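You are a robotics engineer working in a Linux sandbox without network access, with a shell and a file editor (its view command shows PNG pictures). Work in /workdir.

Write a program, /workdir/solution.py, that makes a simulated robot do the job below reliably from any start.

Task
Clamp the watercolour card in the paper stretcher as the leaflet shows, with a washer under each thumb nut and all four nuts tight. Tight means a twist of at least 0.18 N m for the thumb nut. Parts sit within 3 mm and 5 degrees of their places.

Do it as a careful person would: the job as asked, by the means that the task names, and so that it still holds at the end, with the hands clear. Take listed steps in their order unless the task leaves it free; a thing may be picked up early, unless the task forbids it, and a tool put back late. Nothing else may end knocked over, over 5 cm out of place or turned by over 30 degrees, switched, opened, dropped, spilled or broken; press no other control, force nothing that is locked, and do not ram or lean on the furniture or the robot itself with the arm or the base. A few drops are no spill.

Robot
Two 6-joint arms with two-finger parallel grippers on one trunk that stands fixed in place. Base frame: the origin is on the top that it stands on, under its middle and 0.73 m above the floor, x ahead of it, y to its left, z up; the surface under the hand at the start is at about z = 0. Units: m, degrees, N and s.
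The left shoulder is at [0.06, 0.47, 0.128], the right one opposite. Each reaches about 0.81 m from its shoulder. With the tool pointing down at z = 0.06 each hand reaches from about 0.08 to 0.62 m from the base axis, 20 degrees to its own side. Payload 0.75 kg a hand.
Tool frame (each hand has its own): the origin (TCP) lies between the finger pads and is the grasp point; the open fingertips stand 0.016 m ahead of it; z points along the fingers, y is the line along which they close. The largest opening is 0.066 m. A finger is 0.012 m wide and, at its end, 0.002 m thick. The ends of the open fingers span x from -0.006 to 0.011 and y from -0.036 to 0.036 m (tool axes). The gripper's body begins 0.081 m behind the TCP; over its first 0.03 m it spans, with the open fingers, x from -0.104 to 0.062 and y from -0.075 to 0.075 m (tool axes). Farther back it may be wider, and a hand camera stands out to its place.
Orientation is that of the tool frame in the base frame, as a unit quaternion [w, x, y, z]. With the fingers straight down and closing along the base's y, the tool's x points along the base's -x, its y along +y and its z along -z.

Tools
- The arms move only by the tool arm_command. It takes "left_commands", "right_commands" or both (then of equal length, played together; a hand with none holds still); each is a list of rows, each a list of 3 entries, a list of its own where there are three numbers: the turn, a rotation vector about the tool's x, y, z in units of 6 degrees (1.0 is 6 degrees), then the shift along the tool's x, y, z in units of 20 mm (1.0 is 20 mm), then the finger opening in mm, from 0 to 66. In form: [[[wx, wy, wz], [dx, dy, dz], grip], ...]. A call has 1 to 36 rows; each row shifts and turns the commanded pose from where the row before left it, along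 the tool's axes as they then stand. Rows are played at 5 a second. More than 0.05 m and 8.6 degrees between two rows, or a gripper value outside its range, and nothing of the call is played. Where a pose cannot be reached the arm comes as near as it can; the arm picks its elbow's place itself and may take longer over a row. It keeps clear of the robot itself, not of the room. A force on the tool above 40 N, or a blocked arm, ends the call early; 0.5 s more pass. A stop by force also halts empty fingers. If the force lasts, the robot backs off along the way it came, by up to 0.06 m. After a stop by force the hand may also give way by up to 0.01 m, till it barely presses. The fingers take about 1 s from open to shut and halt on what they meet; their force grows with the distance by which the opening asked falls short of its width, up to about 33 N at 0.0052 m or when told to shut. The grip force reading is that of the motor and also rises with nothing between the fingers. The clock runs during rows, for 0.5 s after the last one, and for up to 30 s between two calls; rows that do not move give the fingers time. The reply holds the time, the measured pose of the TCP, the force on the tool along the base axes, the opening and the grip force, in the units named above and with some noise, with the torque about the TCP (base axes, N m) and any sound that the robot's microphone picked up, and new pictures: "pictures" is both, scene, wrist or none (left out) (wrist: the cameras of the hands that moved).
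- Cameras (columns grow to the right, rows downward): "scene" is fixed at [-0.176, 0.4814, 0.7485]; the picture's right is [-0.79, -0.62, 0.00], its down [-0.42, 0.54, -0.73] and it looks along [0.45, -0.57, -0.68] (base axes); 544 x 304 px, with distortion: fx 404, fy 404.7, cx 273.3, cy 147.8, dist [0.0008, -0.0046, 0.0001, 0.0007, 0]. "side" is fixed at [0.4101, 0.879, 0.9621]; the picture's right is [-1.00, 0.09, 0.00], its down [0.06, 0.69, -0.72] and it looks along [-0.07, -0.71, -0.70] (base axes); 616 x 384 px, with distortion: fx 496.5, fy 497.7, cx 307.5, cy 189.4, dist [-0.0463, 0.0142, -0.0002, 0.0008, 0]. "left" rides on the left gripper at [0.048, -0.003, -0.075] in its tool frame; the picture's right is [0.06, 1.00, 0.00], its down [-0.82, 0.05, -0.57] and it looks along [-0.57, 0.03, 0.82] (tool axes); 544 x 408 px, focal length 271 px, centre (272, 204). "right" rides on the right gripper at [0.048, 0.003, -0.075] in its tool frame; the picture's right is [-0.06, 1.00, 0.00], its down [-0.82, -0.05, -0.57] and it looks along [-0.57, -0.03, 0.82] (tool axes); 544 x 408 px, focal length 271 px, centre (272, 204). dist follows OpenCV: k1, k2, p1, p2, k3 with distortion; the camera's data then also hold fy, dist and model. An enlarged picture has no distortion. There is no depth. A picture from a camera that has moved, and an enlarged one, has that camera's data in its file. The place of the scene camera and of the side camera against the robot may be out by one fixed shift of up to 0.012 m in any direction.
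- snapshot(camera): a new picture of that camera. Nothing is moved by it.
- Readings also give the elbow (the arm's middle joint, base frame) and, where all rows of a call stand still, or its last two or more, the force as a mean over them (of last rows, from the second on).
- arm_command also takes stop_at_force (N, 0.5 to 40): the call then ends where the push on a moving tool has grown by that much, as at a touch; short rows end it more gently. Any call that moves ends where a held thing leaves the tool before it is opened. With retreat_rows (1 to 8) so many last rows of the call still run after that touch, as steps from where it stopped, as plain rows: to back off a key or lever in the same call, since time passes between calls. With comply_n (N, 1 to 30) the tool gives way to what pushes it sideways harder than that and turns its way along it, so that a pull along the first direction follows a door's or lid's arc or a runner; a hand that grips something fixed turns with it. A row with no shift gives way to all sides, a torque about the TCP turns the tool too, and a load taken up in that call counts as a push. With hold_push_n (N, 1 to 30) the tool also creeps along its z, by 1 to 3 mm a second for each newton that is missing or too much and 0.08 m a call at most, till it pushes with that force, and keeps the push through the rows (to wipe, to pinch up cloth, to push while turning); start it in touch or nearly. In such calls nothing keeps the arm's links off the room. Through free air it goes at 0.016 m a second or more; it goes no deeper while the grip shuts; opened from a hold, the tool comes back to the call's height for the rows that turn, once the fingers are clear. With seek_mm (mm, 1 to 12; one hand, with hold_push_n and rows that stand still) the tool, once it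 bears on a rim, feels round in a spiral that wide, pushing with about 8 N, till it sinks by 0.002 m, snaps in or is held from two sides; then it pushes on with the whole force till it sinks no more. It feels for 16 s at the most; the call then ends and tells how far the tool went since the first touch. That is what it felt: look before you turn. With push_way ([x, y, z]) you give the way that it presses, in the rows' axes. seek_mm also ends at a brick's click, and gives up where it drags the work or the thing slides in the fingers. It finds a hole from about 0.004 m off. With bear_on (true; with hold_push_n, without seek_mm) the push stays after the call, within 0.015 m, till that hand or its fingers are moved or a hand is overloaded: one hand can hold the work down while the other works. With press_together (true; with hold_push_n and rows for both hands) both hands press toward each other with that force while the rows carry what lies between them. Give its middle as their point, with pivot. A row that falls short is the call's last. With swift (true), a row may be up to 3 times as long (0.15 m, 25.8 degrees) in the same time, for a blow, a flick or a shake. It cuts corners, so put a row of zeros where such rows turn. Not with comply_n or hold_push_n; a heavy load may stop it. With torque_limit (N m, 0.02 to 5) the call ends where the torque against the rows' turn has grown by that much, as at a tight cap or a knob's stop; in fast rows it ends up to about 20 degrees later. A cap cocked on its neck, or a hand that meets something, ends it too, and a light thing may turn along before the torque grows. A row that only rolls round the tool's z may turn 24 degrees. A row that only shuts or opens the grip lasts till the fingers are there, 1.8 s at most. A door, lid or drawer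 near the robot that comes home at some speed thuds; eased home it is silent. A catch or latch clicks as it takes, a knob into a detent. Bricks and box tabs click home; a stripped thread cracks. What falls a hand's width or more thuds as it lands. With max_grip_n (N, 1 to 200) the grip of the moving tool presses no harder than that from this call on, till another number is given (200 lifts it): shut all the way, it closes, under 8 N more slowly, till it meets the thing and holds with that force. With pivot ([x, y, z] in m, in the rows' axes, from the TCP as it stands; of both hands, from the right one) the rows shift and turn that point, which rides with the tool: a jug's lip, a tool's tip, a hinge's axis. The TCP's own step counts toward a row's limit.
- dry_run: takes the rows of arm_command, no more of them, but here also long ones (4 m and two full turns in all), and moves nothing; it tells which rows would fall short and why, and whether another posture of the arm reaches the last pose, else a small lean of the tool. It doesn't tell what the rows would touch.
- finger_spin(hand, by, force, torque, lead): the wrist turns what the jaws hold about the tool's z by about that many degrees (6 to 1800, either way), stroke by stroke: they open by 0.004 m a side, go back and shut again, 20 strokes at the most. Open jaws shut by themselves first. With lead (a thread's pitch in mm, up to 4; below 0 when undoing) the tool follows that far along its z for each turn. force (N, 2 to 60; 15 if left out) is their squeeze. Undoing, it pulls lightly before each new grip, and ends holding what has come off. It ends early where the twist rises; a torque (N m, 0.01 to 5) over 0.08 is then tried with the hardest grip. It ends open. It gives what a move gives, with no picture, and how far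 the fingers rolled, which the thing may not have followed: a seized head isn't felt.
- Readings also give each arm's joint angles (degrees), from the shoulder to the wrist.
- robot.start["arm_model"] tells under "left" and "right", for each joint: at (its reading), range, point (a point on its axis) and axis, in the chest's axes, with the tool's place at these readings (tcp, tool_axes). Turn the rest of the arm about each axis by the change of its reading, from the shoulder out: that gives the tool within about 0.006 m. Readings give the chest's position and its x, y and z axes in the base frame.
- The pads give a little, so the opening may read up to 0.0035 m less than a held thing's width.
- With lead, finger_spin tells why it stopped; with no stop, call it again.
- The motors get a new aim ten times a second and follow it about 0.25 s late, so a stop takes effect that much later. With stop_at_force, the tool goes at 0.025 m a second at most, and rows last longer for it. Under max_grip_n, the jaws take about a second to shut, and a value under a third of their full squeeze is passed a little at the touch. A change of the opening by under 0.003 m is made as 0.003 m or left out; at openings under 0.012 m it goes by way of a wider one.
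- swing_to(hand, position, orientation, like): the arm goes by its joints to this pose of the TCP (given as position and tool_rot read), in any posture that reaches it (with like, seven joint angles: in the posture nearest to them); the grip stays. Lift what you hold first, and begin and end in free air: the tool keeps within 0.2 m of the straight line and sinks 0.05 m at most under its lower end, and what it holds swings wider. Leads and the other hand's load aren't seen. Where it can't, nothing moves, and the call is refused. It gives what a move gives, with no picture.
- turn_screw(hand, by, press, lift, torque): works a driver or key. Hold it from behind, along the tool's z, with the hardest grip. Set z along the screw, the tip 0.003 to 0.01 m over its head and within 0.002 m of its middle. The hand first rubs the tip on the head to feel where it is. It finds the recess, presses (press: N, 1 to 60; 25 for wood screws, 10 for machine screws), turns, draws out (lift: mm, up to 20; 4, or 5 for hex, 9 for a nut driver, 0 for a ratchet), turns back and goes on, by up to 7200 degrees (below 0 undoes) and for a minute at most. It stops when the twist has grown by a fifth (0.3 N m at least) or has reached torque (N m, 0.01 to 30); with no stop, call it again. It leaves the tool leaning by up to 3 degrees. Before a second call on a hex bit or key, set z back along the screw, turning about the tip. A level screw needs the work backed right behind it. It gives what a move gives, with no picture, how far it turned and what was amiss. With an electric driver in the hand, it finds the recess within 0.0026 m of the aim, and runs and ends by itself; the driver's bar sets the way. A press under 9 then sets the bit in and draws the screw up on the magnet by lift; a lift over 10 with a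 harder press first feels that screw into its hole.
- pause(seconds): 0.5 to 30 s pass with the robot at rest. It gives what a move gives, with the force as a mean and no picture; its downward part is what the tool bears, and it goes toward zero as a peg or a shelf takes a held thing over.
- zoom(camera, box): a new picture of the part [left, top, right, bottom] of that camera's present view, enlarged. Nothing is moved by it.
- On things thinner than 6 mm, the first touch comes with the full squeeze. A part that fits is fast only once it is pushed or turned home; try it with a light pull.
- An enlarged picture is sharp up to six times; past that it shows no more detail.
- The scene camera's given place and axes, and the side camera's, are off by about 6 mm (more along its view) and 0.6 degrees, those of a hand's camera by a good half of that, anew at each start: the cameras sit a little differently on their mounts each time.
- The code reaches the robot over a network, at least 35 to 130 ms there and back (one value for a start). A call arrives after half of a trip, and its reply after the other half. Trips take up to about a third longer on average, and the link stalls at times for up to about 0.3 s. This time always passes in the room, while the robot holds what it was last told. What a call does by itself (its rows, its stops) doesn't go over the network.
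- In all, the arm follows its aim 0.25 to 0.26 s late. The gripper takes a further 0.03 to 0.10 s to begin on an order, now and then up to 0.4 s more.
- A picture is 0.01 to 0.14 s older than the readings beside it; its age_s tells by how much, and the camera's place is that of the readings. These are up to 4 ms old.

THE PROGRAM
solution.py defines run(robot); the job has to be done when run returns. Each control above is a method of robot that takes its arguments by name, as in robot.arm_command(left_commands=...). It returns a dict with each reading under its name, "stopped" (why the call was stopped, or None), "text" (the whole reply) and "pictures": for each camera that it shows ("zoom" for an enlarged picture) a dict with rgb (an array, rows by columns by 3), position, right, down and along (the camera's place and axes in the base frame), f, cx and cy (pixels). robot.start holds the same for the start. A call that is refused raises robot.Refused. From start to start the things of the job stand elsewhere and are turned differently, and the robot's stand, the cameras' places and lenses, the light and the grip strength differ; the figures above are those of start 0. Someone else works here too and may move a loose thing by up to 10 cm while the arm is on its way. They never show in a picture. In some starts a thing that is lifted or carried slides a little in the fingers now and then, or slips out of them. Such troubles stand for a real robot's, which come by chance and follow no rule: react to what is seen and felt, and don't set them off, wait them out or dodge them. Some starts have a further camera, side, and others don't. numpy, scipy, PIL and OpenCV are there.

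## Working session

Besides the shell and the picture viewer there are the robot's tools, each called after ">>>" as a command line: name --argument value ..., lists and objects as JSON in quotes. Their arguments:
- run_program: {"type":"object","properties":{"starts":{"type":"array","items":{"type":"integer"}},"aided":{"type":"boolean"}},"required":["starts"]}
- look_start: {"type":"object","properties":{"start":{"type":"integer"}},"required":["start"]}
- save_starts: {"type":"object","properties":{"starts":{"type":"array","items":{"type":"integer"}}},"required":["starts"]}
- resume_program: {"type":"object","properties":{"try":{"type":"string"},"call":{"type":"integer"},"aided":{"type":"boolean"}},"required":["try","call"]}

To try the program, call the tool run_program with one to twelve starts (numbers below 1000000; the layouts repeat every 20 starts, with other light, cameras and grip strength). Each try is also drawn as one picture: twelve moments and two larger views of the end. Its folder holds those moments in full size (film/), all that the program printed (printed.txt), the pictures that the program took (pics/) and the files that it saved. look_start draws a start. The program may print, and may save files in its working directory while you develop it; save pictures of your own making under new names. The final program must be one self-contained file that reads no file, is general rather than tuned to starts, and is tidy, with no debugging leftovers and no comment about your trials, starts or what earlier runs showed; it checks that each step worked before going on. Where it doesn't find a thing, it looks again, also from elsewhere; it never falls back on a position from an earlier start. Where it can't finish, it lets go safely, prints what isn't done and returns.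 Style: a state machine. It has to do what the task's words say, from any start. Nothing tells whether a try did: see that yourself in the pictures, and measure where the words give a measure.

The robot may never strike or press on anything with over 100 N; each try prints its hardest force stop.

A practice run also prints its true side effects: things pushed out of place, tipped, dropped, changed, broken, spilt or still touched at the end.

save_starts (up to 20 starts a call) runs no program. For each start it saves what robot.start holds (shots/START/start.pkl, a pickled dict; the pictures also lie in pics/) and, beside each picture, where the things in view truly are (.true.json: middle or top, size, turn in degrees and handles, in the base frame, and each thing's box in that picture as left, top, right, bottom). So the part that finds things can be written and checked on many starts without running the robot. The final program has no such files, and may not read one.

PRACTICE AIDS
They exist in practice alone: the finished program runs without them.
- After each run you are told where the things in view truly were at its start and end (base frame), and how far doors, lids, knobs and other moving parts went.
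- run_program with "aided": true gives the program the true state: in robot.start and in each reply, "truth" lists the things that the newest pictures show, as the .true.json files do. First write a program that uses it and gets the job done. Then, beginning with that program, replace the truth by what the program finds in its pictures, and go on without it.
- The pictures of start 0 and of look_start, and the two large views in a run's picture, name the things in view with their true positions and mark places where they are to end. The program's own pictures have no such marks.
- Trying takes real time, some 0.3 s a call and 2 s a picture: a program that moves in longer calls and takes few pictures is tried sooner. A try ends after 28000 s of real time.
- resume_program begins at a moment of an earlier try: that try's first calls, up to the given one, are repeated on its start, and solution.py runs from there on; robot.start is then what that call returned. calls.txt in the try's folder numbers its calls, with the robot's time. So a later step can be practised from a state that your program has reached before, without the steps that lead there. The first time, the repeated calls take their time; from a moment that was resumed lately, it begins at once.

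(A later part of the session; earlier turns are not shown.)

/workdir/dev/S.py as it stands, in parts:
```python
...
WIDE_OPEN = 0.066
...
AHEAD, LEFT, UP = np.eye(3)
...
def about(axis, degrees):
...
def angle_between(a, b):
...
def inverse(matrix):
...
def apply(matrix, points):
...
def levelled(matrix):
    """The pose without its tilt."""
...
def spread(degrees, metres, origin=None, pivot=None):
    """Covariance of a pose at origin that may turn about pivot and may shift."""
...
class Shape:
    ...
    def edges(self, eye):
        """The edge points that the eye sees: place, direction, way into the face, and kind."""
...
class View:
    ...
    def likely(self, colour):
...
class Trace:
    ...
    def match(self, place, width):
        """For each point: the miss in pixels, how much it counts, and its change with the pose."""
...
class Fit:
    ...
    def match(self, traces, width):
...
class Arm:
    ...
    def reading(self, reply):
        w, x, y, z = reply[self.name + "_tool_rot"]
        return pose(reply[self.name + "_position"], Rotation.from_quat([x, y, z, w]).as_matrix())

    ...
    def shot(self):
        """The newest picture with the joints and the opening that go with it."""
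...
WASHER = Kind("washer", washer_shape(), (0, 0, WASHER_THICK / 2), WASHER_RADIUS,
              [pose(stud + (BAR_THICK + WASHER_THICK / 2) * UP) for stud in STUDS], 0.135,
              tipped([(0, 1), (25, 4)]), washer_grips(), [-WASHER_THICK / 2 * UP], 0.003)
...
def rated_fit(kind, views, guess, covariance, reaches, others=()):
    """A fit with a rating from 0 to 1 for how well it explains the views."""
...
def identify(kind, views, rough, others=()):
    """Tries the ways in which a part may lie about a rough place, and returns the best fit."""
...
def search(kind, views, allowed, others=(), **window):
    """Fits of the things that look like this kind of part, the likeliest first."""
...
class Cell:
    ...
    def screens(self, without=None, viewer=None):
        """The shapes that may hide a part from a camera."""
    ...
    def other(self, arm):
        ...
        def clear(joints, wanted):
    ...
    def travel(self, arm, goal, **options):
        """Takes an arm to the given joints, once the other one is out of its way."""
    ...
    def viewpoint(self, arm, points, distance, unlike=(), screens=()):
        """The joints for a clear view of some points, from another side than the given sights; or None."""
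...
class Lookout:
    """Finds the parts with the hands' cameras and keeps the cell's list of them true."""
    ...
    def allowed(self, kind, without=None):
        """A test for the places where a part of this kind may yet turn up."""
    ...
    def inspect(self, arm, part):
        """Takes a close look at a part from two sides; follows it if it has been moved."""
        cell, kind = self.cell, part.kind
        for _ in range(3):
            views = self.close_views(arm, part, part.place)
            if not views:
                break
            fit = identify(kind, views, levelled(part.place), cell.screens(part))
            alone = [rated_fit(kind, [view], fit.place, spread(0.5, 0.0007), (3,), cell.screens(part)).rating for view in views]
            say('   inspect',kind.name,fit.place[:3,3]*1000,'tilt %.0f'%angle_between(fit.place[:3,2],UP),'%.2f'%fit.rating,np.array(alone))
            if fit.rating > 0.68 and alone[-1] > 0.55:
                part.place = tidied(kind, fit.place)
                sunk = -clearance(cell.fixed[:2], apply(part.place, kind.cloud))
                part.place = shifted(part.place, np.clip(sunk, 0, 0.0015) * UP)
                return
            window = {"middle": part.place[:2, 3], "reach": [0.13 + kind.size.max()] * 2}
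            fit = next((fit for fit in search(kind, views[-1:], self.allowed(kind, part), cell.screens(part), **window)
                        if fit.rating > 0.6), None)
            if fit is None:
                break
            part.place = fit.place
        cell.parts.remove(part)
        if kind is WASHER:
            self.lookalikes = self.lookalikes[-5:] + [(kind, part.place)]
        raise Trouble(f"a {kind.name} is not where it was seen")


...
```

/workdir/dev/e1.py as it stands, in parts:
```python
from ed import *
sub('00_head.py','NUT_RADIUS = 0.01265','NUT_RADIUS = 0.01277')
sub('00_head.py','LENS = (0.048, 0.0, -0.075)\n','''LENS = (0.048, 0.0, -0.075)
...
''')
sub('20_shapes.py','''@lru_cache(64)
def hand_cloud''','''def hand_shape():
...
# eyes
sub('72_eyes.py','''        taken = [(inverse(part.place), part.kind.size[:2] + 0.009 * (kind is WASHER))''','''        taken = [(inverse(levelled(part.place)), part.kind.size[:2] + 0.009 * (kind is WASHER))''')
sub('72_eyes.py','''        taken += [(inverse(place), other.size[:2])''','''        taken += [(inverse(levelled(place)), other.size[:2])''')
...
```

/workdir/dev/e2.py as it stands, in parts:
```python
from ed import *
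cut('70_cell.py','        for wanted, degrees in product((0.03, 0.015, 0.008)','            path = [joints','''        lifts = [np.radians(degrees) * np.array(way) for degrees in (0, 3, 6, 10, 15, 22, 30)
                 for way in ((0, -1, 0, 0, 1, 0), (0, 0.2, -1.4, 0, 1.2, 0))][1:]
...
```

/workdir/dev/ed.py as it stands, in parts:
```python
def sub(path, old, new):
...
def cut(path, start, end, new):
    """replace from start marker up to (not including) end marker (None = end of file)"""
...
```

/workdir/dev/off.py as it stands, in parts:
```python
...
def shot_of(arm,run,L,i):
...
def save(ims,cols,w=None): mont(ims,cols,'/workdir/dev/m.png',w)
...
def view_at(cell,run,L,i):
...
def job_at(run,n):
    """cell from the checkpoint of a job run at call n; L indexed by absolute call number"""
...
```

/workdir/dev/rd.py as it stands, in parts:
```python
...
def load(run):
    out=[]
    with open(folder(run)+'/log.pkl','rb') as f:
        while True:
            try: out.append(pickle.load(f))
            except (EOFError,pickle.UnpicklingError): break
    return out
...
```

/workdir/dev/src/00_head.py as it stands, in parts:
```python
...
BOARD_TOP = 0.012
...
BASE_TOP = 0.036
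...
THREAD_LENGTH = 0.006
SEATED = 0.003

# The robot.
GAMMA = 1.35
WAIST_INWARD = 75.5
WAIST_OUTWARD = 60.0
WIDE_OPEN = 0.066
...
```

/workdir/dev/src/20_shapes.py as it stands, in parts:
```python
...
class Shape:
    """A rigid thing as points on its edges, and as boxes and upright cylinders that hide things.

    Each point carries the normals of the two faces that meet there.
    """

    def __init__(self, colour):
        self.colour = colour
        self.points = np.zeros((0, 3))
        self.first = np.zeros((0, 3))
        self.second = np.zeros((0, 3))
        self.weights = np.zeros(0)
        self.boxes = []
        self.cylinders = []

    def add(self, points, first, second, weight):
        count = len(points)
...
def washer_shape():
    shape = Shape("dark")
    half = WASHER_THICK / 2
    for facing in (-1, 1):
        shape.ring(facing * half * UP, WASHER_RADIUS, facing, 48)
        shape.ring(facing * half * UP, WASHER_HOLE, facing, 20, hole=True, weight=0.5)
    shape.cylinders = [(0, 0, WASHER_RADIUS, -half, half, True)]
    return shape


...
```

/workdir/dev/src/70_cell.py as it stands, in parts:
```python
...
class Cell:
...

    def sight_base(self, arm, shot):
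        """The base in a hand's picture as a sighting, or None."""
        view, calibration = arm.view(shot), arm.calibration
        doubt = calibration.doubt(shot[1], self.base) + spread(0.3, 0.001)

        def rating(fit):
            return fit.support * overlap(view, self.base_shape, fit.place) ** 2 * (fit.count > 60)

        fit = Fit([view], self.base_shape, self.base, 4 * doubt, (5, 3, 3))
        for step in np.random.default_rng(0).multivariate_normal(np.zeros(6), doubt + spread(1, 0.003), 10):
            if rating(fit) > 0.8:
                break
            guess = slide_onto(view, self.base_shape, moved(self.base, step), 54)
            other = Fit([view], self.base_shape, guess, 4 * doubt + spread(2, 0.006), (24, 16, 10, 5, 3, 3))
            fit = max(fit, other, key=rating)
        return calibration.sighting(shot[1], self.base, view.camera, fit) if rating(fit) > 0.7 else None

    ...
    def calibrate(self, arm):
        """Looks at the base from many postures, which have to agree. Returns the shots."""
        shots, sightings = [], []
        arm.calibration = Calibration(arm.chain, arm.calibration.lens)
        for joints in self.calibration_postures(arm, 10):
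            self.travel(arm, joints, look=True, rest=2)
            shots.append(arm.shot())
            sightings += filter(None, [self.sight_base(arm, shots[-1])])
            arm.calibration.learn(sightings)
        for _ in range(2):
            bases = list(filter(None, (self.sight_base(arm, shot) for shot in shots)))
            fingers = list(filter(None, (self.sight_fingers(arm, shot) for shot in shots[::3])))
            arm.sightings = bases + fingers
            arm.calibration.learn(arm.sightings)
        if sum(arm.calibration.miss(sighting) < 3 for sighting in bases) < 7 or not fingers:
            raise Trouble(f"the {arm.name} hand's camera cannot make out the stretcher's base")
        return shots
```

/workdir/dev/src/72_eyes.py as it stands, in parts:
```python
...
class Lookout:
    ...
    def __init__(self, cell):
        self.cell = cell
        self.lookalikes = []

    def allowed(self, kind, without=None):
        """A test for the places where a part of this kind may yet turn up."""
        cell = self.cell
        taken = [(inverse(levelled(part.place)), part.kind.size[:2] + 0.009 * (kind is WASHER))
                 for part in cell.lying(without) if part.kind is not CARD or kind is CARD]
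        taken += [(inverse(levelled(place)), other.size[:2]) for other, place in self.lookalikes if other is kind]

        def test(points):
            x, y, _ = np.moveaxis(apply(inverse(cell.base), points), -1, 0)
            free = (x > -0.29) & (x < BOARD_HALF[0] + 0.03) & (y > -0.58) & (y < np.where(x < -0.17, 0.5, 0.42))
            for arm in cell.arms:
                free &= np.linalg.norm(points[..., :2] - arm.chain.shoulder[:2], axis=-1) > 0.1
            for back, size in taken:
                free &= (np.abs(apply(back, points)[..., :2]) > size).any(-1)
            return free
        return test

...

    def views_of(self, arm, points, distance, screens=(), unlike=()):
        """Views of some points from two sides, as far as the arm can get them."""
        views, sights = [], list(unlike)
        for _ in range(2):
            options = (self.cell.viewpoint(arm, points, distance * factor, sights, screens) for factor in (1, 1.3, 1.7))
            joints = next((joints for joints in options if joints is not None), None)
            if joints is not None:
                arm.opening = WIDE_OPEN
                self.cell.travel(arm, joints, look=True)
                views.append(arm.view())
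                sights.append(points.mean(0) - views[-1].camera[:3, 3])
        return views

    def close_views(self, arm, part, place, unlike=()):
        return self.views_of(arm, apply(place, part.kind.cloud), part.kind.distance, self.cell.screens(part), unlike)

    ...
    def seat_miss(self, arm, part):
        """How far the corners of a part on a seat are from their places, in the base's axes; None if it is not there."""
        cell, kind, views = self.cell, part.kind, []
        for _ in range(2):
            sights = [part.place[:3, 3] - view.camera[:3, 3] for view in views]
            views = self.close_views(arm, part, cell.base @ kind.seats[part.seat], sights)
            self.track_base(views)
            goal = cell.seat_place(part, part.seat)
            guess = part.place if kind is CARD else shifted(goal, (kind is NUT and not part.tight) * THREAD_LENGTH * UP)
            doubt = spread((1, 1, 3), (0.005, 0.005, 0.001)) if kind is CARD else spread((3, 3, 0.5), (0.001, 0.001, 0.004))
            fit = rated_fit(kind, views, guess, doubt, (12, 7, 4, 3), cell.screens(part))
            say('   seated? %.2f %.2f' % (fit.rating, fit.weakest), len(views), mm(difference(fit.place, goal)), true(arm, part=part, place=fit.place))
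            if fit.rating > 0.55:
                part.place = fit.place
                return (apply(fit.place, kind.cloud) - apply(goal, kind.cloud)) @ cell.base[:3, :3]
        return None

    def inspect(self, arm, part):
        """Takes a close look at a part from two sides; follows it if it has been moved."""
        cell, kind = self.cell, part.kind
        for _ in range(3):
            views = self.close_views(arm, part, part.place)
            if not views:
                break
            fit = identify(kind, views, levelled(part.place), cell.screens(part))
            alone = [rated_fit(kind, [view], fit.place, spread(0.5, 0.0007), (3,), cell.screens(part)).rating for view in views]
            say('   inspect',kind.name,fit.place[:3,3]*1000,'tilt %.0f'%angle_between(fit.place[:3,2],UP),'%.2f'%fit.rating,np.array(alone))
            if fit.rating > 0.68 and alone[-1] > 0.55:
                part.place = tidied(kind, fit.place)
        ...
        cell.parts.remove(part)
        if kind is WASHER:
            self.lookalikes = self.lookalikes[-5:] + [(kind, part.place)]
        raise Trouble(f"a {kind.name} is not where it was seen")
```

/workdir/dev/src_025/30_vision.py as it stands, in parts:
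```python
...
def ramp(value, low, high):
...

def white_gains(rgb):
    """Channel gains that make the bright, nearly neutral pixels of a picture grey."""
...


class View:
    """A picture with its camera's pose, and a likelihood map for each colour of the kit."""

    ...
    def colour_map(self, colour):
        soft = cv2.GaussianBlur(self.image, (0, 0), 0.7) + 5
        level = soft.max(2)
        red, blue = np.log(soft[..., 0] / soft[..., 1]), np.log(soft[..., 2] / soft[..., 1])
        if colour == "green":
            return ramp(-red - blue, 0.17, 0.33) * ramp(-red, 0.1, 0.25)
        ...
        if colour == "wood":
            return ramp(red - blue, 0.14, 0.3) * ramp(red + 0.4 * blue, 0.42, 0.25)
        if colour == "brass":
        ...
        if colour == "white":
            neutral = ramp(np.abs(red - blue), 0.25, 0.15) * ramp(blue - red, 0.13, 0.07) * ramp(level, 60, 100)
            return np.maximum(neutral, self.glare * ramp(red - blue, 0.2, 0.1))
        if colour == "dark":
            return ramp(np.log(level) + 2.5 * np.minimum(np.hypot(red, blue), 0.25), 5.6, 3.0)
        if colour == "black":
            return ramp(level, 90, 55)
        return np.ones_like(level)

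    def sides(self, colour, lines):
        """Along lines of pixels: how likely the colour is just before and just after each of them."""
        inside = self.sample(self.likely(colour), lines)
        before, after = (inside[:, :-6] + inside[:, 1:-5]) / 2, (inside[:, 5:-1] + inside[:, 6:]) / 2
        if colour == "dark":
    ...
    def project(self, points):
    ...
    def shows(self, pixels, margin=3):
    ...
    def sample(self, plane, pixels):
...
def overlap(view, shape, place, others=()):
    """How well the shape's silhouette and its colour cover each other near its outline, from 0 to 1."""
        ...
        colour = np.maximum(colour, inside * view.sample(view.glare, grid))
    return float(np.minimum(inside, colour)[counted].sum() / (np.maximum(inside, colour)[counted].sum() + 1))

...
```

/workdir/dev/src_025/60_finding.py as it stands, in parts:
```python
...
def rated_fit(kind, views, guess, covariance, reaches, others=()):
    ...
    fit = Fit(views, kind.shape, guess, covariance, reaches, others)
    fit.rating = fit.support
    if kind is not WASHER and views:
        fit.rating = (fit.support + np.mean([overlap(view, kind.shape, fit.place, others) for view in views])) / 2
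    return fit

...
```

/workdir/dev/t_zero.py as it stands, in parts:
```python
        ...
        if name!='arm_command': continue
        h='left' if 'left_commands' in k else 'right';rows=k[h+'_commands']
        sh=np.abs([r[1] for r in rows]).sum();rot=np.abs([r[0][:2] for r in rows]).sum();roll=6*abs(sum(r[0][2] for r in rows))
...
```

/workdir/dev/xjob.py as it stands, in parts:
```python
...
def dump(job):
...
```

```bash
cd /workdir/dev && cp -r src src_026 && cat > e4.py <<'EOF'
from ed import *
sub('00_head.py','''SEATED = 0.003
''','''SEATED = 0.003

# Colours of the kit in white light: logarithms of red and of blue over green.
WOOD_TINT = (0.185, -0.285)
BOARD_TINT = (-0.12, 0.06)
''')
cut('30_vision.py','def white_gains','class View','''def tints(pixels):
    return np.log((pixels[..., ::2] + 5.0) / (pixels[..., 1:2] + 5.0))


def gains_against(cast):
    return np.exp(-np.insert(cast, 1, 0))


def white_gains(rgb):
    """Channel gains that make the bright, nearly neutral pixels of a picture grey."""
    pixels = np.asarray(rgb)[::3, ::3].reshape(-1, 3)
    pale = (np.abs(tints(pixels)).max(1) < 0.2) & (pixels[:, 1] > 130) & (pixels.max(1) < 245)
    return gains_against(np.median(tints(pixels[pale]), 0)) if pale.sum() > 300 else np.ones(3)


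''')
sub('30_vision.py','''        soft = cv2.GaussianBlur(self.image, (0, 0), 0.7) + 5
        level = soft.max(2)
        red, blue = np.log(soft[..., 0] / soft[..., 1]), np.log(soft[..., 2] / soft[..., 1])
''','''        soft = cv2.GaussianBlur(self.image, (0, 0), 0.7)
        level, (red, blue) = soft.max(2) + 5, np.moveaxis(tints(soft), 2, 0)
''')
sub('30_vision.py','ramp(red - blue, 0.14, 0.3)','ramp(red - blue, 0.13, 0.27)')
sub('30_vision.py','''            neutral = ramp(np.abs(red - blue), 0.25, 0.15) * ramp(blue - red, 0.13, 0.07) * ramp(level, 60, 100)
            return np.maximum(neutral, self.glare * ramp(red - blue, 0.2, 0.1))
''','''            neutral = ramp(red - blue, 0.25, 0.15) * ramp(blue - red - 0.1 * ramp(level, 130, 180), 0.13, 0.07)
            return np.maximum(neutral * ramp(level, 60, 100), self.glare * ramp(red - blue, 0.2, 0.1))
''')
sub('70_cell.py','''    def sight_base(self, arm, shot):''','''    def colour_cast(self, arm, shot):
        """By how much the base and the board round it are too red and too blue in a hand's picture."""
        view = arm.view(shot)
        top = np.array([(x, y, 0) for x in np.linspace(-0.09, 0.09, 15) for y in np.linspace(-0.12, 0.12, 15)])
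        round_it = top[(np.abs(top[:, :2]) > (0.075, 0.11)).any(1)] * (1.65, 1.4, 1) + (BOARD_TOP - BASE_TOP) * UP
        casts = []
        for points, proper in ((top, WOOD_TINT), (round_it, BOARD_TINT)):
            pixels = view.project(apply(self.base, points))
            shown = view.sample(view.image, pixels[None])[0, view.shows(pixels)] / arm.gains
            if len(shown) > 20:
                casts.append(np.median(tints(shown), 0) - proper)
        return casts

    def sight_base(self, arm, shot):''')
sub('70_cell.py','''        shots, sightings = [], []
''','''        shots, sightings, casts = [], [], []
''')
sub('70_cell.py','''            shots.append(arm.shot())
''','''            shots.append(arm.shot())
            casts += self.colour_cast(arm, shots[-1])
            arm.gains = gains_against(np.median(casts, 0)) if casts else arm.gains
''')
EOF
python3 e4.py && python3 build.py --lib
cat > t_gain.py <<'EOF'
from off import *
out={}
for d in sorted(glob.glob('/workdir/runs/02[56]_start*')):
    run=d.split('/')[-1];n=int(sorted(glob.glob(d+'/ck_*'))[0].split('ck_')[1][:3]);cell=job_at(run,n);L=load(run)[:n+1]
    C={'left':[],'right':[]};errs={a.name:a.calibration.errors for a in cell.arms}
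    for i in range(1,n+1):
        o=L[i][2];c=[c for c in (o.get('pictures') or {}) if c in('left','right')]
        if not c or len(C[c[0]])>=10: continue
        a=getattr(cell,c[0]);a.calibration.errors=errs[a.name]*(len(C[c[0]])>0)
        C[a.name].append(cell.colour_cast(a,shot_of(a,run,L,i)))
    s=run
    for a in cell.arms:
        al=sum(C[a.name],[]);m=np.median(al,0);out[run,a.name]=gains_against(m)
        s+=f' | {a.name[0]} old-new {-np.log(a.gains[::2])-m} first-new {np.median(C[a.name][0],0)-m} n{len(al)}'
    print(s,flush=True)
pickle.dump(out,open('gains.pkl','wb'))
EOF
python3 t_gain.py
```

```text
025_start0 | l old-new [-0.01  0.01] first-new [-0.  0.] n20 | r old-new [-0.  0.] first-new [-0.01  0.01] n20
025_start1 | l old-new [-0.02  0.01] first-new [-0. -0.] n20 | r old-new [-0.01 -0.  ] first-new [-0. -0.] n20
025_start11 | l old-new [-0.04  0.05] first-new [-0.01  0.02] n20 | r old-new [-0.01  0.03] first-new [-0.  0.] n20
025_start12 | l old-new [-0.    0.01] first-new [-0.01  0.01] n20 | r old-new [ 0.01 -0.  ] first-new [-0.01  0.03] n20
025_start13 | l old-new [-0.  0.] first-new [-0.  0.] n20 | r old-new [ 0.01 -0.01] first-new [0. 0.] n20
025_start15 | l old-new [-0.01  0.01] first-new [ 0. -0.] n20 | r old-new [-0. -0.] first-new [-0.01  0.03] n20
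025_start4 | l old-new [-0.01  0.03] first-new [-0.01  0.01] n20 | r old-new [-0.    0.01] first-new [-0.01  0.01] n20
025_start9 | l old-new [-0. -0.] first-new [-0.  0.] n20 | r old-new [ 0.01 -0.01] first-new [ 0.05 -0.01] n20
026_start21 | l old-new [-0.01  0.02] first-new [-0.01  0.  ] n20 | r old-new [0. 0.] first-new [-0.  0.] n20
026_start24 | l old-new [-0.01  0.02] first-new [-0.01  0.02] n20 | r old-new [0.   0.01] first-new [-0.01  0.03] n20
026_start25 | l old-new [-0.01  0.01] first-new [ 0.04 -0.02] n20 | r old-new [0.   0.01] first-new [-0.01  0.01] n20
026_start29 | l old-new [-0.    0.02] first-new [-0.    0.01] n20 | r old-new [ 0.01 -0.  ] first-new [-0.01  0.04] n20
026_start31 | l old-new [-0.01  0.01] first-new [-0.01 -0.  ] n20 | r old-new [0. 0.] first-new [-0.  0.] n20
026_start32 | l old-new [-0.02  0.02] first-new [-0.01  0.01] n20 | r old-new [ 0.04 -0.06] first-new [0.   0.01] n20
026_start36 | l old-new [-0.01  0.01] first-new [-0.01 -0.  ] n20 | r old-new [0. 0.] first-new [-0.01  0.03] n20
026_start39 | l old-new [-0.04  0.03] first-new [-0.01  0.  ] n20 | r old-new [-0.01 -0.  ] first-new [ 0.   -0.01] n20
```

```bash
cd /workdir/dev && cat > t_wash0.py <<'EOF'
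"""collect washer inspection views -> wash.pkl"""
from off import *
import re
G=pickle.load(open('gains.pkl','rb'));out=[]
for d in sorted(glob.glob('/workdir/runs/02[56]_start*')):
    run=d.split('/')[-1];T=open(d+'/out.txt').read().split('\n')
    st=[(int(m.group(1)),m.group(2),l) for l in T for m in [re.match(r'\[(\d+) .*?\] (\w+)',l)] if m]
    if not any(s[1]=='INSPECT' and 'washer' in s[2] for s in st): continue
    L=load(run);cks=sorted(int(os.path.basename(p)[3:].split('_')[0]) for p in glob.glob(d+'/ck_*')) if (os:=__import__('os')) else 0
    for (n,s,l),(n2,_,_) in zip(st,st[1:]):
        if s!='INSPECT' or 'washer' not in l or n not in cks: continue
        cell=job_at(run,n);p=np.array(re.findall(r'-?\d+\.',l.split('washer')[1]),float)/1000
        part=min((q for q in cell.parts if q.kind is WASHER),key=lambda q:np.linalg.norm(q.place[:3,3]-p))
        for a in cell.arms:a.gains=G[run,a.name]
        V=[v for i in range(n+1,n2+1) for a,v in [view_at(cell,run,L,i)] if v is not None]
        for k in range(0,len(V)-1,2):
            for v in V[k:k+2]: v.image=v.image.astype(np.float16);v.glare=v.glare.astype(np.float16)
            out.append((run,n,k,V[k:k+2],part.place,cell.screens(part)))
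    del L
pickle.dump(out,open('wash.pkl','wb'));print(len(out))
EOF
python3 t_wash0.py; cat > t_wash.py <<'EOF'
from off import *
W=pickle.load(open('wash.pkl','rb'));R=[];ims=[]
for run,n,k,V,place,scr in W:
    for v in V: v.image=v.image.astype(np.float32);v.glare=v.glare.astype(np.float32);v.maps={}
    fit=identify(WASHER,V,levelled(place),scr)
    al=[rated_fit(WASHER,[v],fit.place,spread(.5,.0007),(3,),scr).rating for v in V]
    R.append((fit.rating,min(al),angle_between(fit.place[:3,2],UP)))
    if fit.rating<.76 or min(al)<.7:
        print(run,n,k,'%.2f'%fit.rating,np.array(al),'tilt %.0f'%R[-1][2],fit.place[:3,3]*1000)
        for v in V:
            c=v.project(fit.place[:3,3]).astype(int);x,y=np.clip(c-32,0,(v.width-64,v.height-64))
            im=cv2.resize(np.clip(v.image[y:y+64,x:x+64,::-1]*1.6,0,255).astype(np.uint8),None,fx=3,fy=3,interpolation=cv2.INTER_CUBIC)
            P=(v.project(apply(fit.place,WASHER.shape.edges(apply(inverse(fit.place),v.camera[:3,3]))[0]))-(x,y)+.5)*3
            m=cv2.resize(cv2.cvtColor(np.uint8(255*v.likely('dark')[y:y+64,x:x+64]),cv2.COLOR_GRAY2BGR),None,fx=3,fy=3)
            for q in P: cv2.circle(m,tuple(q.astype(int)),1,(0,0,255),-1)
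            ims+=[im,m]
    V.clear()
R=np.array(R);print(len(R),'mean',R.mean(0),'p10',np.percentile(R,10,0),'min',R.min(0))
if ims: save(ims[:48],8,150)
EOF
python3 t_wash.py
```

```text
57
025_start0 234 0 0.71 [0.59 0.86] tilt 17 [305.62 132.68  20.75]
025_start0 253 0 0.70 [0.84 0.85] tilt 1 [305.1  189.23  21.71]
025_start0 312 0 0.67 [0.83 0.84] tilt 2 [304.68 303.48  21.8 ]
025_start0 312 2 0.73 [0.84 0.81] tilt 1 [304.63 303.2   22.11]
025_start0 359 0 0.72 [0.85 0.87] tilt 5 [226.74  17.23  13.53]
025_start13 417 0 0.17 [0.18 0.16] tilt 3 [240.63   3.53   9.45]
025_start13 417 2 0.14 [0.1  0.18] tilt 5 [241.35  11.53  12.49]
026_start21 236 0 0.75 [0.9  0.91] tilt 6 [294.82  99.06  21.91]
026_start21 326 0 0.70 [0.94 0.87] tilt 0 [295.72 269.95  22.15]
026_start24 211 0 0.69 [0.77 0.74] tilt 4 [286.28  32.09  22.29]
026_start24 240 0 0.75 [0.84 0.83] tilt 4 [285.37  89.14  22.73]
026_start24 285 0 0.67 [0.84 0.81] tilt 6 [285.42 146.21  22.47]
026_start24 285 2 0.64 [0.63 0.85] tilt 8 [285.47 146.19  22.72]
026_start24 285 4 0.72 [0.87 0.87] tilt 3 [285.11 146.17  22.74]
026_start24 328 0 0.69 [0.83 0.77] tilt 4 [284.87 203.25  22.78]
026_start29 325 0 0.01 [0.   0.02] tilt 0 [248.32  53.43  16.59]
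026_start29 325 2 0.03 [0.   0.03] tilt 1 [248.63  56.93  16.05]
026_start31 278 0 0.65 [0.86 0.6 ] tilt 2 [305.01  71.74  23.48]
026_start31 306 0 0.66 [0.83 0.62] tilt 9 [304.19 128.56  22.72]
026_start31 306 2 0.61 [0.47 0.83] tilt 9 [304.67 129.14  22.69]
026_start31 306 4 0.63 [0.82 0.46] tilt 12 [304.94 128.38  21.76]
026_start39 239 0 0.70 [0.81 0.77] tilt 9 [315.62 132.34  23.4 ]
57 mean [0.75 0.78 2.69] p10 [0.64 0.54 0.52] min [0.01 0.   0.09]
```

View /workdir/dev/m.png

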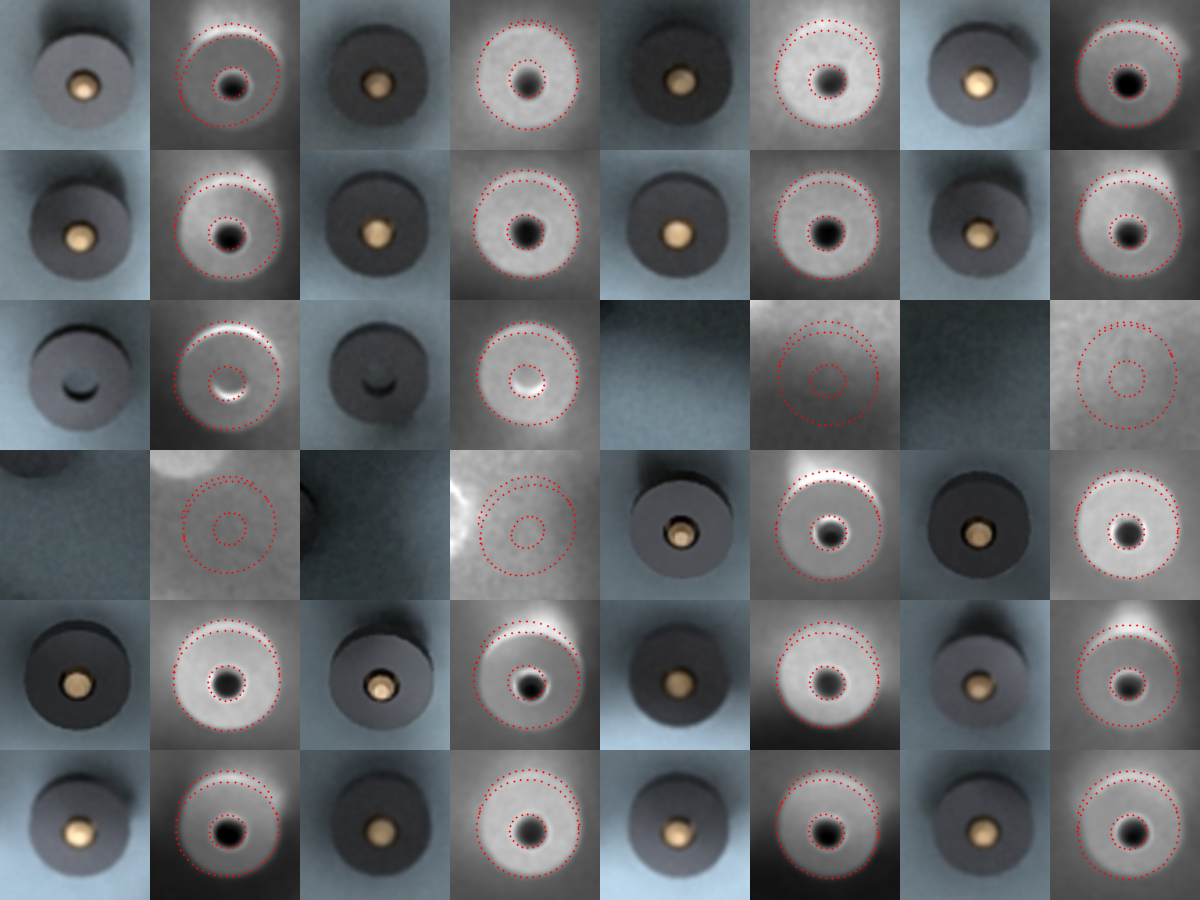

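```bash
cd /workdir/dev && cat > t_wash1.py <<'EOF'
from off import *
W=pickle.load(open('wash.pkl','rb'));A=[];B=[]
for run,n,k,V,place,scr in W:
    for v in V: v.image=v.image.astype(np.float32);v.glare=v.glare.astype(np.float32);v.maps={}
    fit=identify(WASHER,V,levelled(place),scr)
    if fit.rating<.5: continue
    ring=lambda r:apply(levelled(fit.place),[about(UP,a)[:,0]*r+.002*UP for a in range(0,360,15)])
    for v in V:
        soft=cv2.GaussianBlur(v.image,(0,0),.7)
        for r,O in ((.0075,A),(.0135,B)):
            c=v.sample(soft,v.project(ring(r))[None])[0];O.append(np.c_[tints(c),c.max(1)+5])
    V.clear()
A,B=np.concatenate(A),np.concatenate(B)
for O in(A,B,A-B): print(np.percentile(O,[1,5,25,50,75,95,99],0).T)
print('log level ratio',np.percentile(np.log(A[:,2]/B[:,2]),[1,5,25,50,75,95,99]))
EOF
python3 t_wash1.py
```

```text
[[-0.07 -0.05 -0.03 -0.03 -0.01  0.    0.02]
 [-0.01  0.01  0.04  0.05  0.06  0.08  0.09]
 [22.72 27.51 36.18 46.52 59.71 80.08 87.11]]
[[ -0.16  -0.14  -0.13  -0.12  -0.11  -0.09  -0.08]
 [  0.01   0.03   0.05   0.06   0.07   0.09   0.1 ]
 [ 28.21  37.51  57.88  71.29  89.53 123.08 138.51]]
[[  0.04   0.07   0.08   0.09   0.1    0.12   0.14]
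 [ -0.07  -0.05  -0.02  -0.01   0.     0.02   0.04]
 [-76.8  -60.98 -36.14 -24.63 -15.48  10.03  33.57]]
log level ratio [-1.13 -0.92 -0.59 -0.44 -0.27  0.21  0.66]
```

```bash
cd /workdir/dev && cat > e5.py <<'EOF'
from ed import *
sub('00_head.py','''BOARD_TINT = (-0.12, 0.06)
''','''BOARD_TINT = (-0.12, 0.06)
WASHER_TINT = (-0.025, 0.05)
''')
sub('30_vision.py','''            return ramp(np.log(level) + 2.5 * np.minimum(np.hypot(red, blue), 0.25), 5.6, 3.0)''',
'''            tinge = np.hypot(red - WASHER_TINT[0], (blue - WASHER_TINT[1]) / 2)
            return ramp(np.log(level) + 7 * np.minimum(tinge, 0.12), 5.7, 3.1)''')
EOF
python3 e5.py && python3 build.py --lib && python3 t_wash.py
cat > t_surv.py <<'EOF'
"""t_surv.py run n_ck a b : search washers in the views of calls a..b"""
from off import *
G=pickle.load(open('gains.pkl','rb'))
for spec in sys.argv[1:]:
    run,n,a,b=spec.split(',');n,a,b=int(n),int(a),int(b);L=load(run);cell=job_at(run,n)
    for x in cell.arms:x.gains=G[run,x.name]
    cell.parts=[p for p in cell.parts if p.kind is not WASHER or p.done]
    V=[v for i in range(a,b+1) for _,v in [view_at(cell,run,L,i)] if v is not None];del L
    print(run,len(V),[(round(f.rating,2),round(f.weakest,2),*(1000*f.place[:3,3]).round().tolist()) for f in search(WASHER,V,Lookout(cell).allowed(WASHER),cell.screens())],flush=True)
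EOF
python3 t_surv.py 026_start31,38,1,38 026_start31,314,315,333 026_start31,333,334,357 026_start31,382,383,406 | sed 's/np.float64//g'
```

```text
025_start0 234 0 0.71 [0.6  0.87] tilt 17 [305.66 132.68  20.71]
025_start0 253 0 0.71 [0.85 0.83] tilt 1 [305.04 189.29  21.74]
025_start0 312 0 0.67 [0.82 0.84] tilt 3 [304.66 303.44  21.78]
025_start0 312 2 0.73 [0.82 0.8 ] tilt 1 [304.62 303.19  22.1 ]
025_start0 359 0 0.72 [0.84 0.86] tilt 4 [226.76  17.29  13.55]
025_start13 417 0 0.17 [0.14 0.2 ] tilt 1 [243.47   9.56  17.64]
025_start13 417 2 0.15 [0.07 0.23] tilt 3 [232.93   7.38  20.2 ]
026_start21 236 0 0.75 [0.91 0.87] tilt 6 [294.75  99.05  21.93]
026_start21 326 0 0.70 [0.91 0.79] tilt 5 [295.77 269.95  22.07]
026_start24 211 0 0.68 [0.76 0.74] tilt 5 [286.29  32.08  22.29]
026_start24 240 0 0.74 [0.84 0.81] tilt 4 [285.36  89.16  22.73]
026_start24 285 0 0.65 [0.81 0.79] tilt 6 [285.42 146.2   22.42]
026_start24 285 2 0.63 [0.57 0.87] tilt 3 [285.54 146.08  22.61]
026_start24 285 4 0.72 [0.83 0.86] tilt 3 [285.08 146.19  22.73]
026_start24 328 0 0.67 [0.65 0.73] tilt 13 [284.8  202.83  23.33]
026_start29 325 0 0.01 [0.   0.01] tilt 0 [248.46  53.6   16.34]
026_start29 325 2 0.01 [0.   0.01] tilt 0 [251.81  61.8   16.55]
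026_start31 278 0 0.64 [0.85 0.76] tilt 2 [304.81  71.96  23.61]
026_start31 306 0 0.65 [0.82 0.61] tilt 9 [304.21 128.56  22.71]
026_start31 306 2 0.61 [0.36 0.87] tilt 2 [305.06 127.92  20.33]
026_start31 306 4 0.63 [0.83 0.46] tilt 9 [304.93 128.46  21.88]
026_start39 239 0 0.68 [0.86 0.7 ] tilt 1 [315.82 132.17  23.36]
57 mean [0.75 0.77 2.45] p10 [0.63 0.53 0.39] min [0.01 0.   0.08]
026_start31 30 [((0.77), (0.69), 305.0, 129.0, 21.0), ((0.79), (0.77), 305.0, 72.0, 21.0), ((0.7), (0.6), 303.0, 186.0, 18.0), ((0.8), (0.74), 305.0, 244.0, 20.0), ((0.4), (0.3), 198.0, -54.0, 14.0), ((0.35), (0.2), 396.0, -540.0, 12.0), ((0.41), (0.18), 202.0, -76.0, 22.0), ((0.36), (0.22), 359.0, 241.0, 21.0), ((0.4), (0.15), 372.0, -543.0, 7.0)]
026_start31 15 [((0.88), (0.86), 303.0, 186.0, 21.0), ((0.85), (0.8), 303.0, 243.0, 21.0), ((0.77), (0.74), 304.0, 130.0, 18.0), ((0.34), (0.14), 458.0, 197.0, 26.0), ((0.62), (0.4), 339.0, -247.0, 16.0), ((0.28), (0.11), 389.0, 193.0, 34.0), ((0.56), (0.39), 394.0, -246.0, 12.0), ((0.62), (0.39), 289.0, -247.0, 10.0), ((0.56), (0.45), 466.0, -149.0, 14.0)]
026_start31 17 [((0.81), (0.77), 303.0, 129.0, 20.0), ((0.84), (0.82), 303.0, 186.0, 20.0), ((0.81), (0.73), 303.0, 243.0, 20.0), ((0.32), (0.17), 393.0, 93.0, 41.0), ((0.42), (0.28), 433.0, 94.0, 22.0), ((0.59), (0.44), 395.0, -246.0, 9.0), ((0.6), (0.39), 341.0, -247.0, 13.0), ((0.3), (0.21), 458.0, 194.0, 34.0), ((0.39), (0.29), 392.0, 200.0, 26.0)]
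026_start31 17 [((0.81), (0.78), 304.0, 186.0, 21.0), ((0.82), (0.73), 304.0, 129.0, 18.0), ((0.86), (0.83), 303.0, 244.0, 20.0), ((0.33), (0.21), 390.0, 92.0, 38.0), ((0.43), (0.28), 429.0, 94.0, 27.0), ((0.57), (0.39), 395.0, -245.0, 7.0), ((0.34), (0.2), 395.0, 201.0, 22.0), ((0.61), (0.45), 339.0, -246.0, 8.0), ((0.3), (0.21), 457.0, 194.0, 33.0)]
```

```bash
cd /workdir/dev && cat > e6.py <<'EOF'
from ed import *
sub('30_vision.py','''        if colour == "dark":
            tinge = np.hypot(red - WASHER_TINT[0], (blue - WASHER_TINT[1]) / 2)
            return ramp(np.log(level) + 7 * np.minimum(tinge, 0.12), 5.7, 3.1)
        if colour == "black":
            return ramp(level, 90, 55)
        return np.ones_like(level)
''','''        tinge = np.hypot(red - WASHER_TINT[0], (blue - WASHER_TINT[1]) / 2)
        if colour == "grey":
            return ramp(tinge, 0.075, 0.045) * ramp(level, 125, 95)
        if colour == "dark":
            return ramp(np.log(level) + 5 * np.minimum(tinge, 0.15), 5.7, 3.1)
        return ramp(level, 90, 55)
''')
sub('30_vision.py','''        inside = self.sample(self.likely(colour), lines)
''','''        inside = self.sample(self.likely("dark" if colour == "grey" else colour), lines)
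''')
sub('30_vision.py','''        if colour == "dark":
            return ramp(before''','''        if colour == "grey":
            return ramp(before''')
sub('20_shapes.py','Shape("dark")','Shape("grey")')
sub('60_finding.py','''    fit.rating = fit.support
    if kind is not WASHER and views:
        fit.rating = (fit.support + np.mean([overlap(view, kind.shape, fit.place, others) for view in views])) / 2
''','''    fit.rating = (fit.support + np.mean([overlap(view, kind.shape, fit.place, others) for view in views] or 0)) / 2
''')
EOF
python3 e6.py && python3 build.py --lib && python3 t_wash.py;python3 t_surv.py 026_start31,38,1,38 026_start31,314,315,333 026_start31,333,334,357 026_start31,382,383,406 | sed 's/np.float64//g'
```

```text
025_start0 234 0 0.67 [0.74 0.72] tilt 5 [305.04 132.56  22.13]
025_start0 253 0 0.70 [0.76 0.78] tilt 1 [305.05 189.29  21.74]
025_start0 295 0 0.74 [0.78 0.81] tilt 2 [304.87 246.59  21.78]
025_start0 312 0 0.70 [0.78 0.79] tilt 2 [304.67 303.49  21.81]
025_start0 312 2 0.73 [0.78 0.78] tilt 1 [304.62 303.2   22.11]
025_start13 417 0 0.09 [0.09 0.09] tilt 1 [248.03   2.86  15.87]
025_start13 417 2 0.07 [0.05 0.09] tilt 4 [241.81   9.71  10.07]
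025_start15 598 0 0.72 [0.8  0.75] tilt 3 [297.36 147.46  21.8 ]
025_start9 542 0 0.75 [0.72 0.79] tilt 0 [291.75  87.88  23.25]
025_start9 564 0 0.75 [0.75 0.76] tilt 1 [292.01 144.76  23.25]
025_start9 605 0 0.75 [0.76 0.77] tilt 2 [292.44 201.67  23.24]
026_start21 236 0 0.74 [0.83 0.83] tilt 6 [294.84  99.08  21.9 ]
026_start21 326 0 0.74 [0.86 0.79] tilt 4 [295.77 269.96  22.08]
026_start24 211 0 0.72 [0.77 0.75] tilt 5 [286.28  32.08  22.29]
026_start24 240 0 0.76 [0.82 0.8 ] tilt 4 [285.36  89.14  22.73]
026_start24 285 0 0.72 [0.81 0.8 ] tilt 6 [285.41 146.21  22.43]
026_start24 285 2 0.70 [0.69 0.83] tilt 3 [285.52 146.08  22.6 ]
026_start24 285 4 0.75 [0.83 0.83] tilt 3 [285.09 146.18  22.75]
026_start24 328 0 0.73 [0.8  0.78] tilt 4 [284.87 203.24  22.76]
026_start29 220 0 0.73 [0.72 0.76] tilt 1 [288.04  97.04  23.48]
026_start29 325 0 0.04 [0.04 0.05] tilt 0 [248.86  54.02  16.56]
026_start29 325 2 0.01 [0.   0.01] tilt 0 [251.83  61.5   16.46]
026_start31 278 0 0.67 [0.81 0.65] tilt 2 [305.02  71.75  23.53]
026_start31 278 2 0.76 [0.79 0.81] tilt 2 [304.73  72.22  22.89]
026_start31 306 0 0.69 [0.79 0.68] tilt 8 [304.2  128.59  22.77]
026_start31 306 2 0.66 [0.59 0.79] tilt 10 [304.67 129.1   22.64]
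026_start31 306 4 0.67 [0.79 0.58] tilt 9 [304.93 128.46  21.89]
026_start39 239 0 0.71 [0.83 0.74] tilt 1 [315.83 132.2   23.41]
57 mean [0.72 0.73 2.21] p10 [0.67 0.62 0.42] min [0.01 0.   0.15]
026_start31 30 [((0.68), (0.69), 305.0, 129.0, 21.0), ((0.69), (0.76), 305.0, 72.0, 21.0), ((0.63), (0.59), 303.0, 186.0, 18.0), ((0.64), (0.75), 305.0, 244.0, 20.0), ((0.37), (0.28), 198.0, -53.0, 14.0), ((0.39), (0.29), 401.0, -539.0, 14.0), ((0.27), (0.25), 360.0, 242.0, 19.0), ((0.38), (0.31), 387.0, -533.0, 18.0), ((0.33), (0.23), 204.0, -86.0, 24.0)]
026_start31 15 [((0.74), (0.76), 303.0, 243.0, 21.0), ((0.75), (0.78), 303.0, 186.0, 20.0), ((0.67), (0.71), 304.0, 130.0, 18.0), ((0.24), (0.19), 453.0, 196.0, 28.0), ((0.38), (0.44), 339.0, -247.0, 13.0), ((0.21), (0.17), 389.0, 194.0, 31.0), ((0.34), (0.26), 396.0, -256.0, 17.0), ((0.34), (0.35), 276.0, -246.0, 9.0), ((0.39), (0.41), 466.0, -150.0, 17.0)]
026_start31 17 [((0.7), (0.77), 303.0, 129.0, 20.0), ((0.71), (0.76), 303.0, 186.0, 20.0), ((0.26), (0.27), 391.0, 94.0, 5.0), ((0.68), (0.72), 303.0, 243.0, 20.0), ((0.31), (0.3), 433.0, 94.0, 22.0), ((0.34), (0.44), 395.0, -246.0, 9.0), ((0.36), (0.41), 339.0, -247.0, 12.0), ((0.22), (0.24), 458.0, 194.0, 34.0), ((0.28), (0.27), 392.0, 199.0, 30.0)]
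026_start31 17 [((0.72), (0.74), 304.0, 186.0, 21.0), ((0.71), (0.74), 304.0, 129.0, 18.0), ((0.25), (0.21), 390.0, 92.0, 38.0), ((0.72), (0.81), 303.0, 244.0, 20.0), ((0.28), (0.24), 430.0, 94.0, 24.0), ((0.32), (0.38), 395.0, -245.0, 7.0), ((0.29), (0.3), 391.0, 198.0, 31.0), ((0.32), (0.37), 337.0, -246.0, 9.0), ((0.23), (0.25), 458.0, 195.0, 31.0)]
```

```bash
cd /workdir/dev && cat > e7.py <<'EOF'
from ed import *
sub('20_shapes.py','''    Each point carries the normals of the two faces that meet there.
    """

    def __init__(self, colour):
        self.colour = colour
''','''    Each point carries the normals of the two faces that meet there. The colour fills so much of the silhouette.
    """

    def __init__(self, colour, filled=1.0):
        self.colour, self.filled = colour, filled
''')
sub('20_shapes.py','Shape("grey")','Shape("grey", 0.8)')
sub('30_vision.py','''    return float(np.minimum(inside, colour)[counted].sum() / (np.maximum(inside, colour)[counted].sum() + 1))''',
'''    shared, either = np.minimum(inside, colour)[counted].sum(), np.maximum(inside, colour)[counted].sum()
    return min(1.0, shared / (shape.filled * either + 1))''')
sub('72_eyes.py','''        self.lookalikes = []
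''','')
sub('72_eyes.py','''        taken += [(inverse(levelled(place)), other.size[:2]) for other, place in self.lookalikes if other is kind]
''','')
sub('72_eyes.py','''        if kind is WASHER:
            self.lookalikes = self.lookalikes[-5:] + [(kind, part.place)]
''','')
sub('72_eyes.py','''        cell, kind = self.cell, part.kind
        for _ in range(3):
            views = self.close_views(arm, part, part.place)
''','''        cell, kind, views = self.cell, part.kind, []
        for _ in range(3):
            views = self.close_views(arm, part, part.place, views)
''')
sub('72_eyes.py','''            sights = [part.place[:3, 3] - view.camera[:3, 3] for view in views]
            views = self.close_views(arm, part, cell.base @ kind.seats[part.seat], sights)
''','''            views = self.close_views(arm, part, cell.base @ kind.seats[part.seat], views)
''')
cut('72_eyes.py','    def views_of','    def close_views','''    def views_of(self, arm, points, distance, screens=(), unlike=()):
        """Views of some points from two sides, as far as the arm can get them, and unlike some earlier views."""
        views = []
        for _ in range(2):
            sights = [points.mean(0) - view.camera[:3, 3] for view in (*unlike, *views)]
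            options = (self.cell.viewpoint(arm, points, distance * factor, sights, screens) for factor in (1, 1.3, 1.7))
            joints = next((joints for joints in options if joints is not None), None)
            if joints is not None:
                arm.opening = WIDE_OPEN
                self.cell.travel(arm, joints, look=True)
                views.append(arm.view())
        return views

''')
EOF
python3 e7.py && python3 build.py --lib
cat > t_stops.py <<'EOF'
from rd import *
import sys,numpy as np
for pat in sys.argv[1:]:
  for d in sorted(glob.glob(f'/workdir/runs/{pat}*')):
    run=d.split('/')[-1];m=(0,0)
    with open(d+'/log.pkl','rb') as f:
        i=-1
        while True:
            try: name,k,o=pickle.load(f);i+=1
            except Exception: break
            e=o.get('right_elbow')
            if e and e[1]<m[0]: m=(e[1],i)
            s=o.get('stopped')
            if s and 'torque' not in s and 'twist' not in s: 
                h='left' if 'left_commands' in k else 'right'
                print('  ',run,i,s[:130].replace('; the commanded pose is now the measured one',''),o[h+'_position'],o[h+'_force'],o[h+'_elbow'])
    print(run,'min elbow y',m)
EOF
python3 t_stops.py 025 026
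```

```text
   025_start0 65 stopped in row 4 (right hand): the held thing left the tool [0.3622, -0.244, 0.0582] [-1.8, -0.5, -0.2] [0.1559, -0.398, 0.4089]
025_start0 min elbow y (-0.5489, 17)
   025_start1 194 stopped in row 4 (right hand): the held thing left the tool [0.3616, -0.4733, 0.0613] [-2.3, -1.1, 0.2] [0.089, -0.4698, 0.4329]
025_start1 min elbow y (-0.591, 17)
025_start11 min elbow y (-0.595, 17)
025_start12 min elbow y (-0.4802, 30)
   025_start13 792 stopped in row 6 (left hand): the held thing left the tool [0.2173, 0.2271, 0.065] [0.1, 0.3, 1.4] [0.1039, 0.4111, 0.4249]
025_start13 min elbow y (-0.541, 17)
025_start15 min elbow y (-0.506, 520)
025_start4 min elbow y (-0.5721, 334)
   025_start9 135 stopped in row 5 (right hand): the held thing left the tool [0.3801, -0.3234, 0.1105] [-0.7, 1.1, 0.7] [0.13, -0.435, 0.4241]
   025_start9 858 stopped in row 2 (left hand): the arm was blocked (hand on something outside) [0.4678, 0.0265, 0.0846] [-7.9, 8.6, -0.9] [0.2429, 0.266, 0.264]
   025_start9 864 stopped in row 2 (left hand): the arm was blocked (hand on something outside) [0.4517, 0.0055, 0.0869] [8.1, -10.5, 1.6] [0.24, 0.2531, 0.246]
   025_start9 866 stopped in row 1 (left hand): the arm was blocked (hand on something outside) [0.4506, 0.0055, 0.0882] [-2.5, 3.7, -2.1] [0.24, 0.252, 0.2438]
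025_start9 min elbow y (-0.5957, 17)
   026_start21 103 stopped in row 5 (right hand): the held thing left the tool [0.4258, -0.5541, 0.051] [0.4, 0.3, 0.0] [0.2101, -0.5529, 0.381]
   026_start21 115 stopped in row 1 (right hand): the force on the tool passed its limit at 46 N (the readings are from after the stop); the commande [0.4252, -0.5371, 0.0279] [-2.0, -1.0, 0.2] [0.1901, -0.495, 0.4039]
   026_start21 168 stopped in row 5 (right hand): the held thing left the tool [0.341, -0.3315, 0.0926] [3.9, 1.9, -0.5] [0.108, -0.4471, 0.429]
   026_start21 343 stopped in row 1 (left hand): the force on the tool passed its limit at 42 N (the readings are from after the stop); the commanded [0.287, 0.0443, 0.0388] [2.1, -3.2, 1.0] [0.1809, 0.2401, 0.2901]
   026_start21 492 stopped in row 2 (right hand): the force on the tool passed its limit at 44 N (the readings are from after the stop); the commande [0.1853, -0.206, 0.0213] [-2.5, -2.6, 6.7] [0.068, -0.4459, 0.433]
   026_start21 494 stopped in row 1 (right hand): the force on the tool passed its limit at 48 N (the readings are from after the stop); the commande [0.1863, -0.2088, 0.02] [1.1, 2.9, 0.5] [0.068, -0.4459, 0.433]
026_start21 min elbow y (-0.5851, 16)
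026_start24 min elbow y (-0.5731, 20)
026_start25 min elbow y (-0.581, 17)
   026_start29 134 stopped in row 4 (right hand): the held thing left the tool [0.4417, -0.3524, 0.0906] [0.0, -0.2, 0.5] [0.1799, -0.429, 0.406]
026_start29 min elbow y (-0.5391, 23)
026_start31 min elbow y (-0.5959, 17)
   026_start32 104 stopped in row 10 (right hand): the arm was blocked (upper arm on something outside) [0.2533, -0.3776, 0.2768] [1.1, -0.5, 0.2] [0.001, -0.52, 0.4241]
026_start32 min elbow y (-0.52, 104)
026_start36 min elbow y (-0.503, 154)
026_start39 min elbow y (-0.5879, 17)
```

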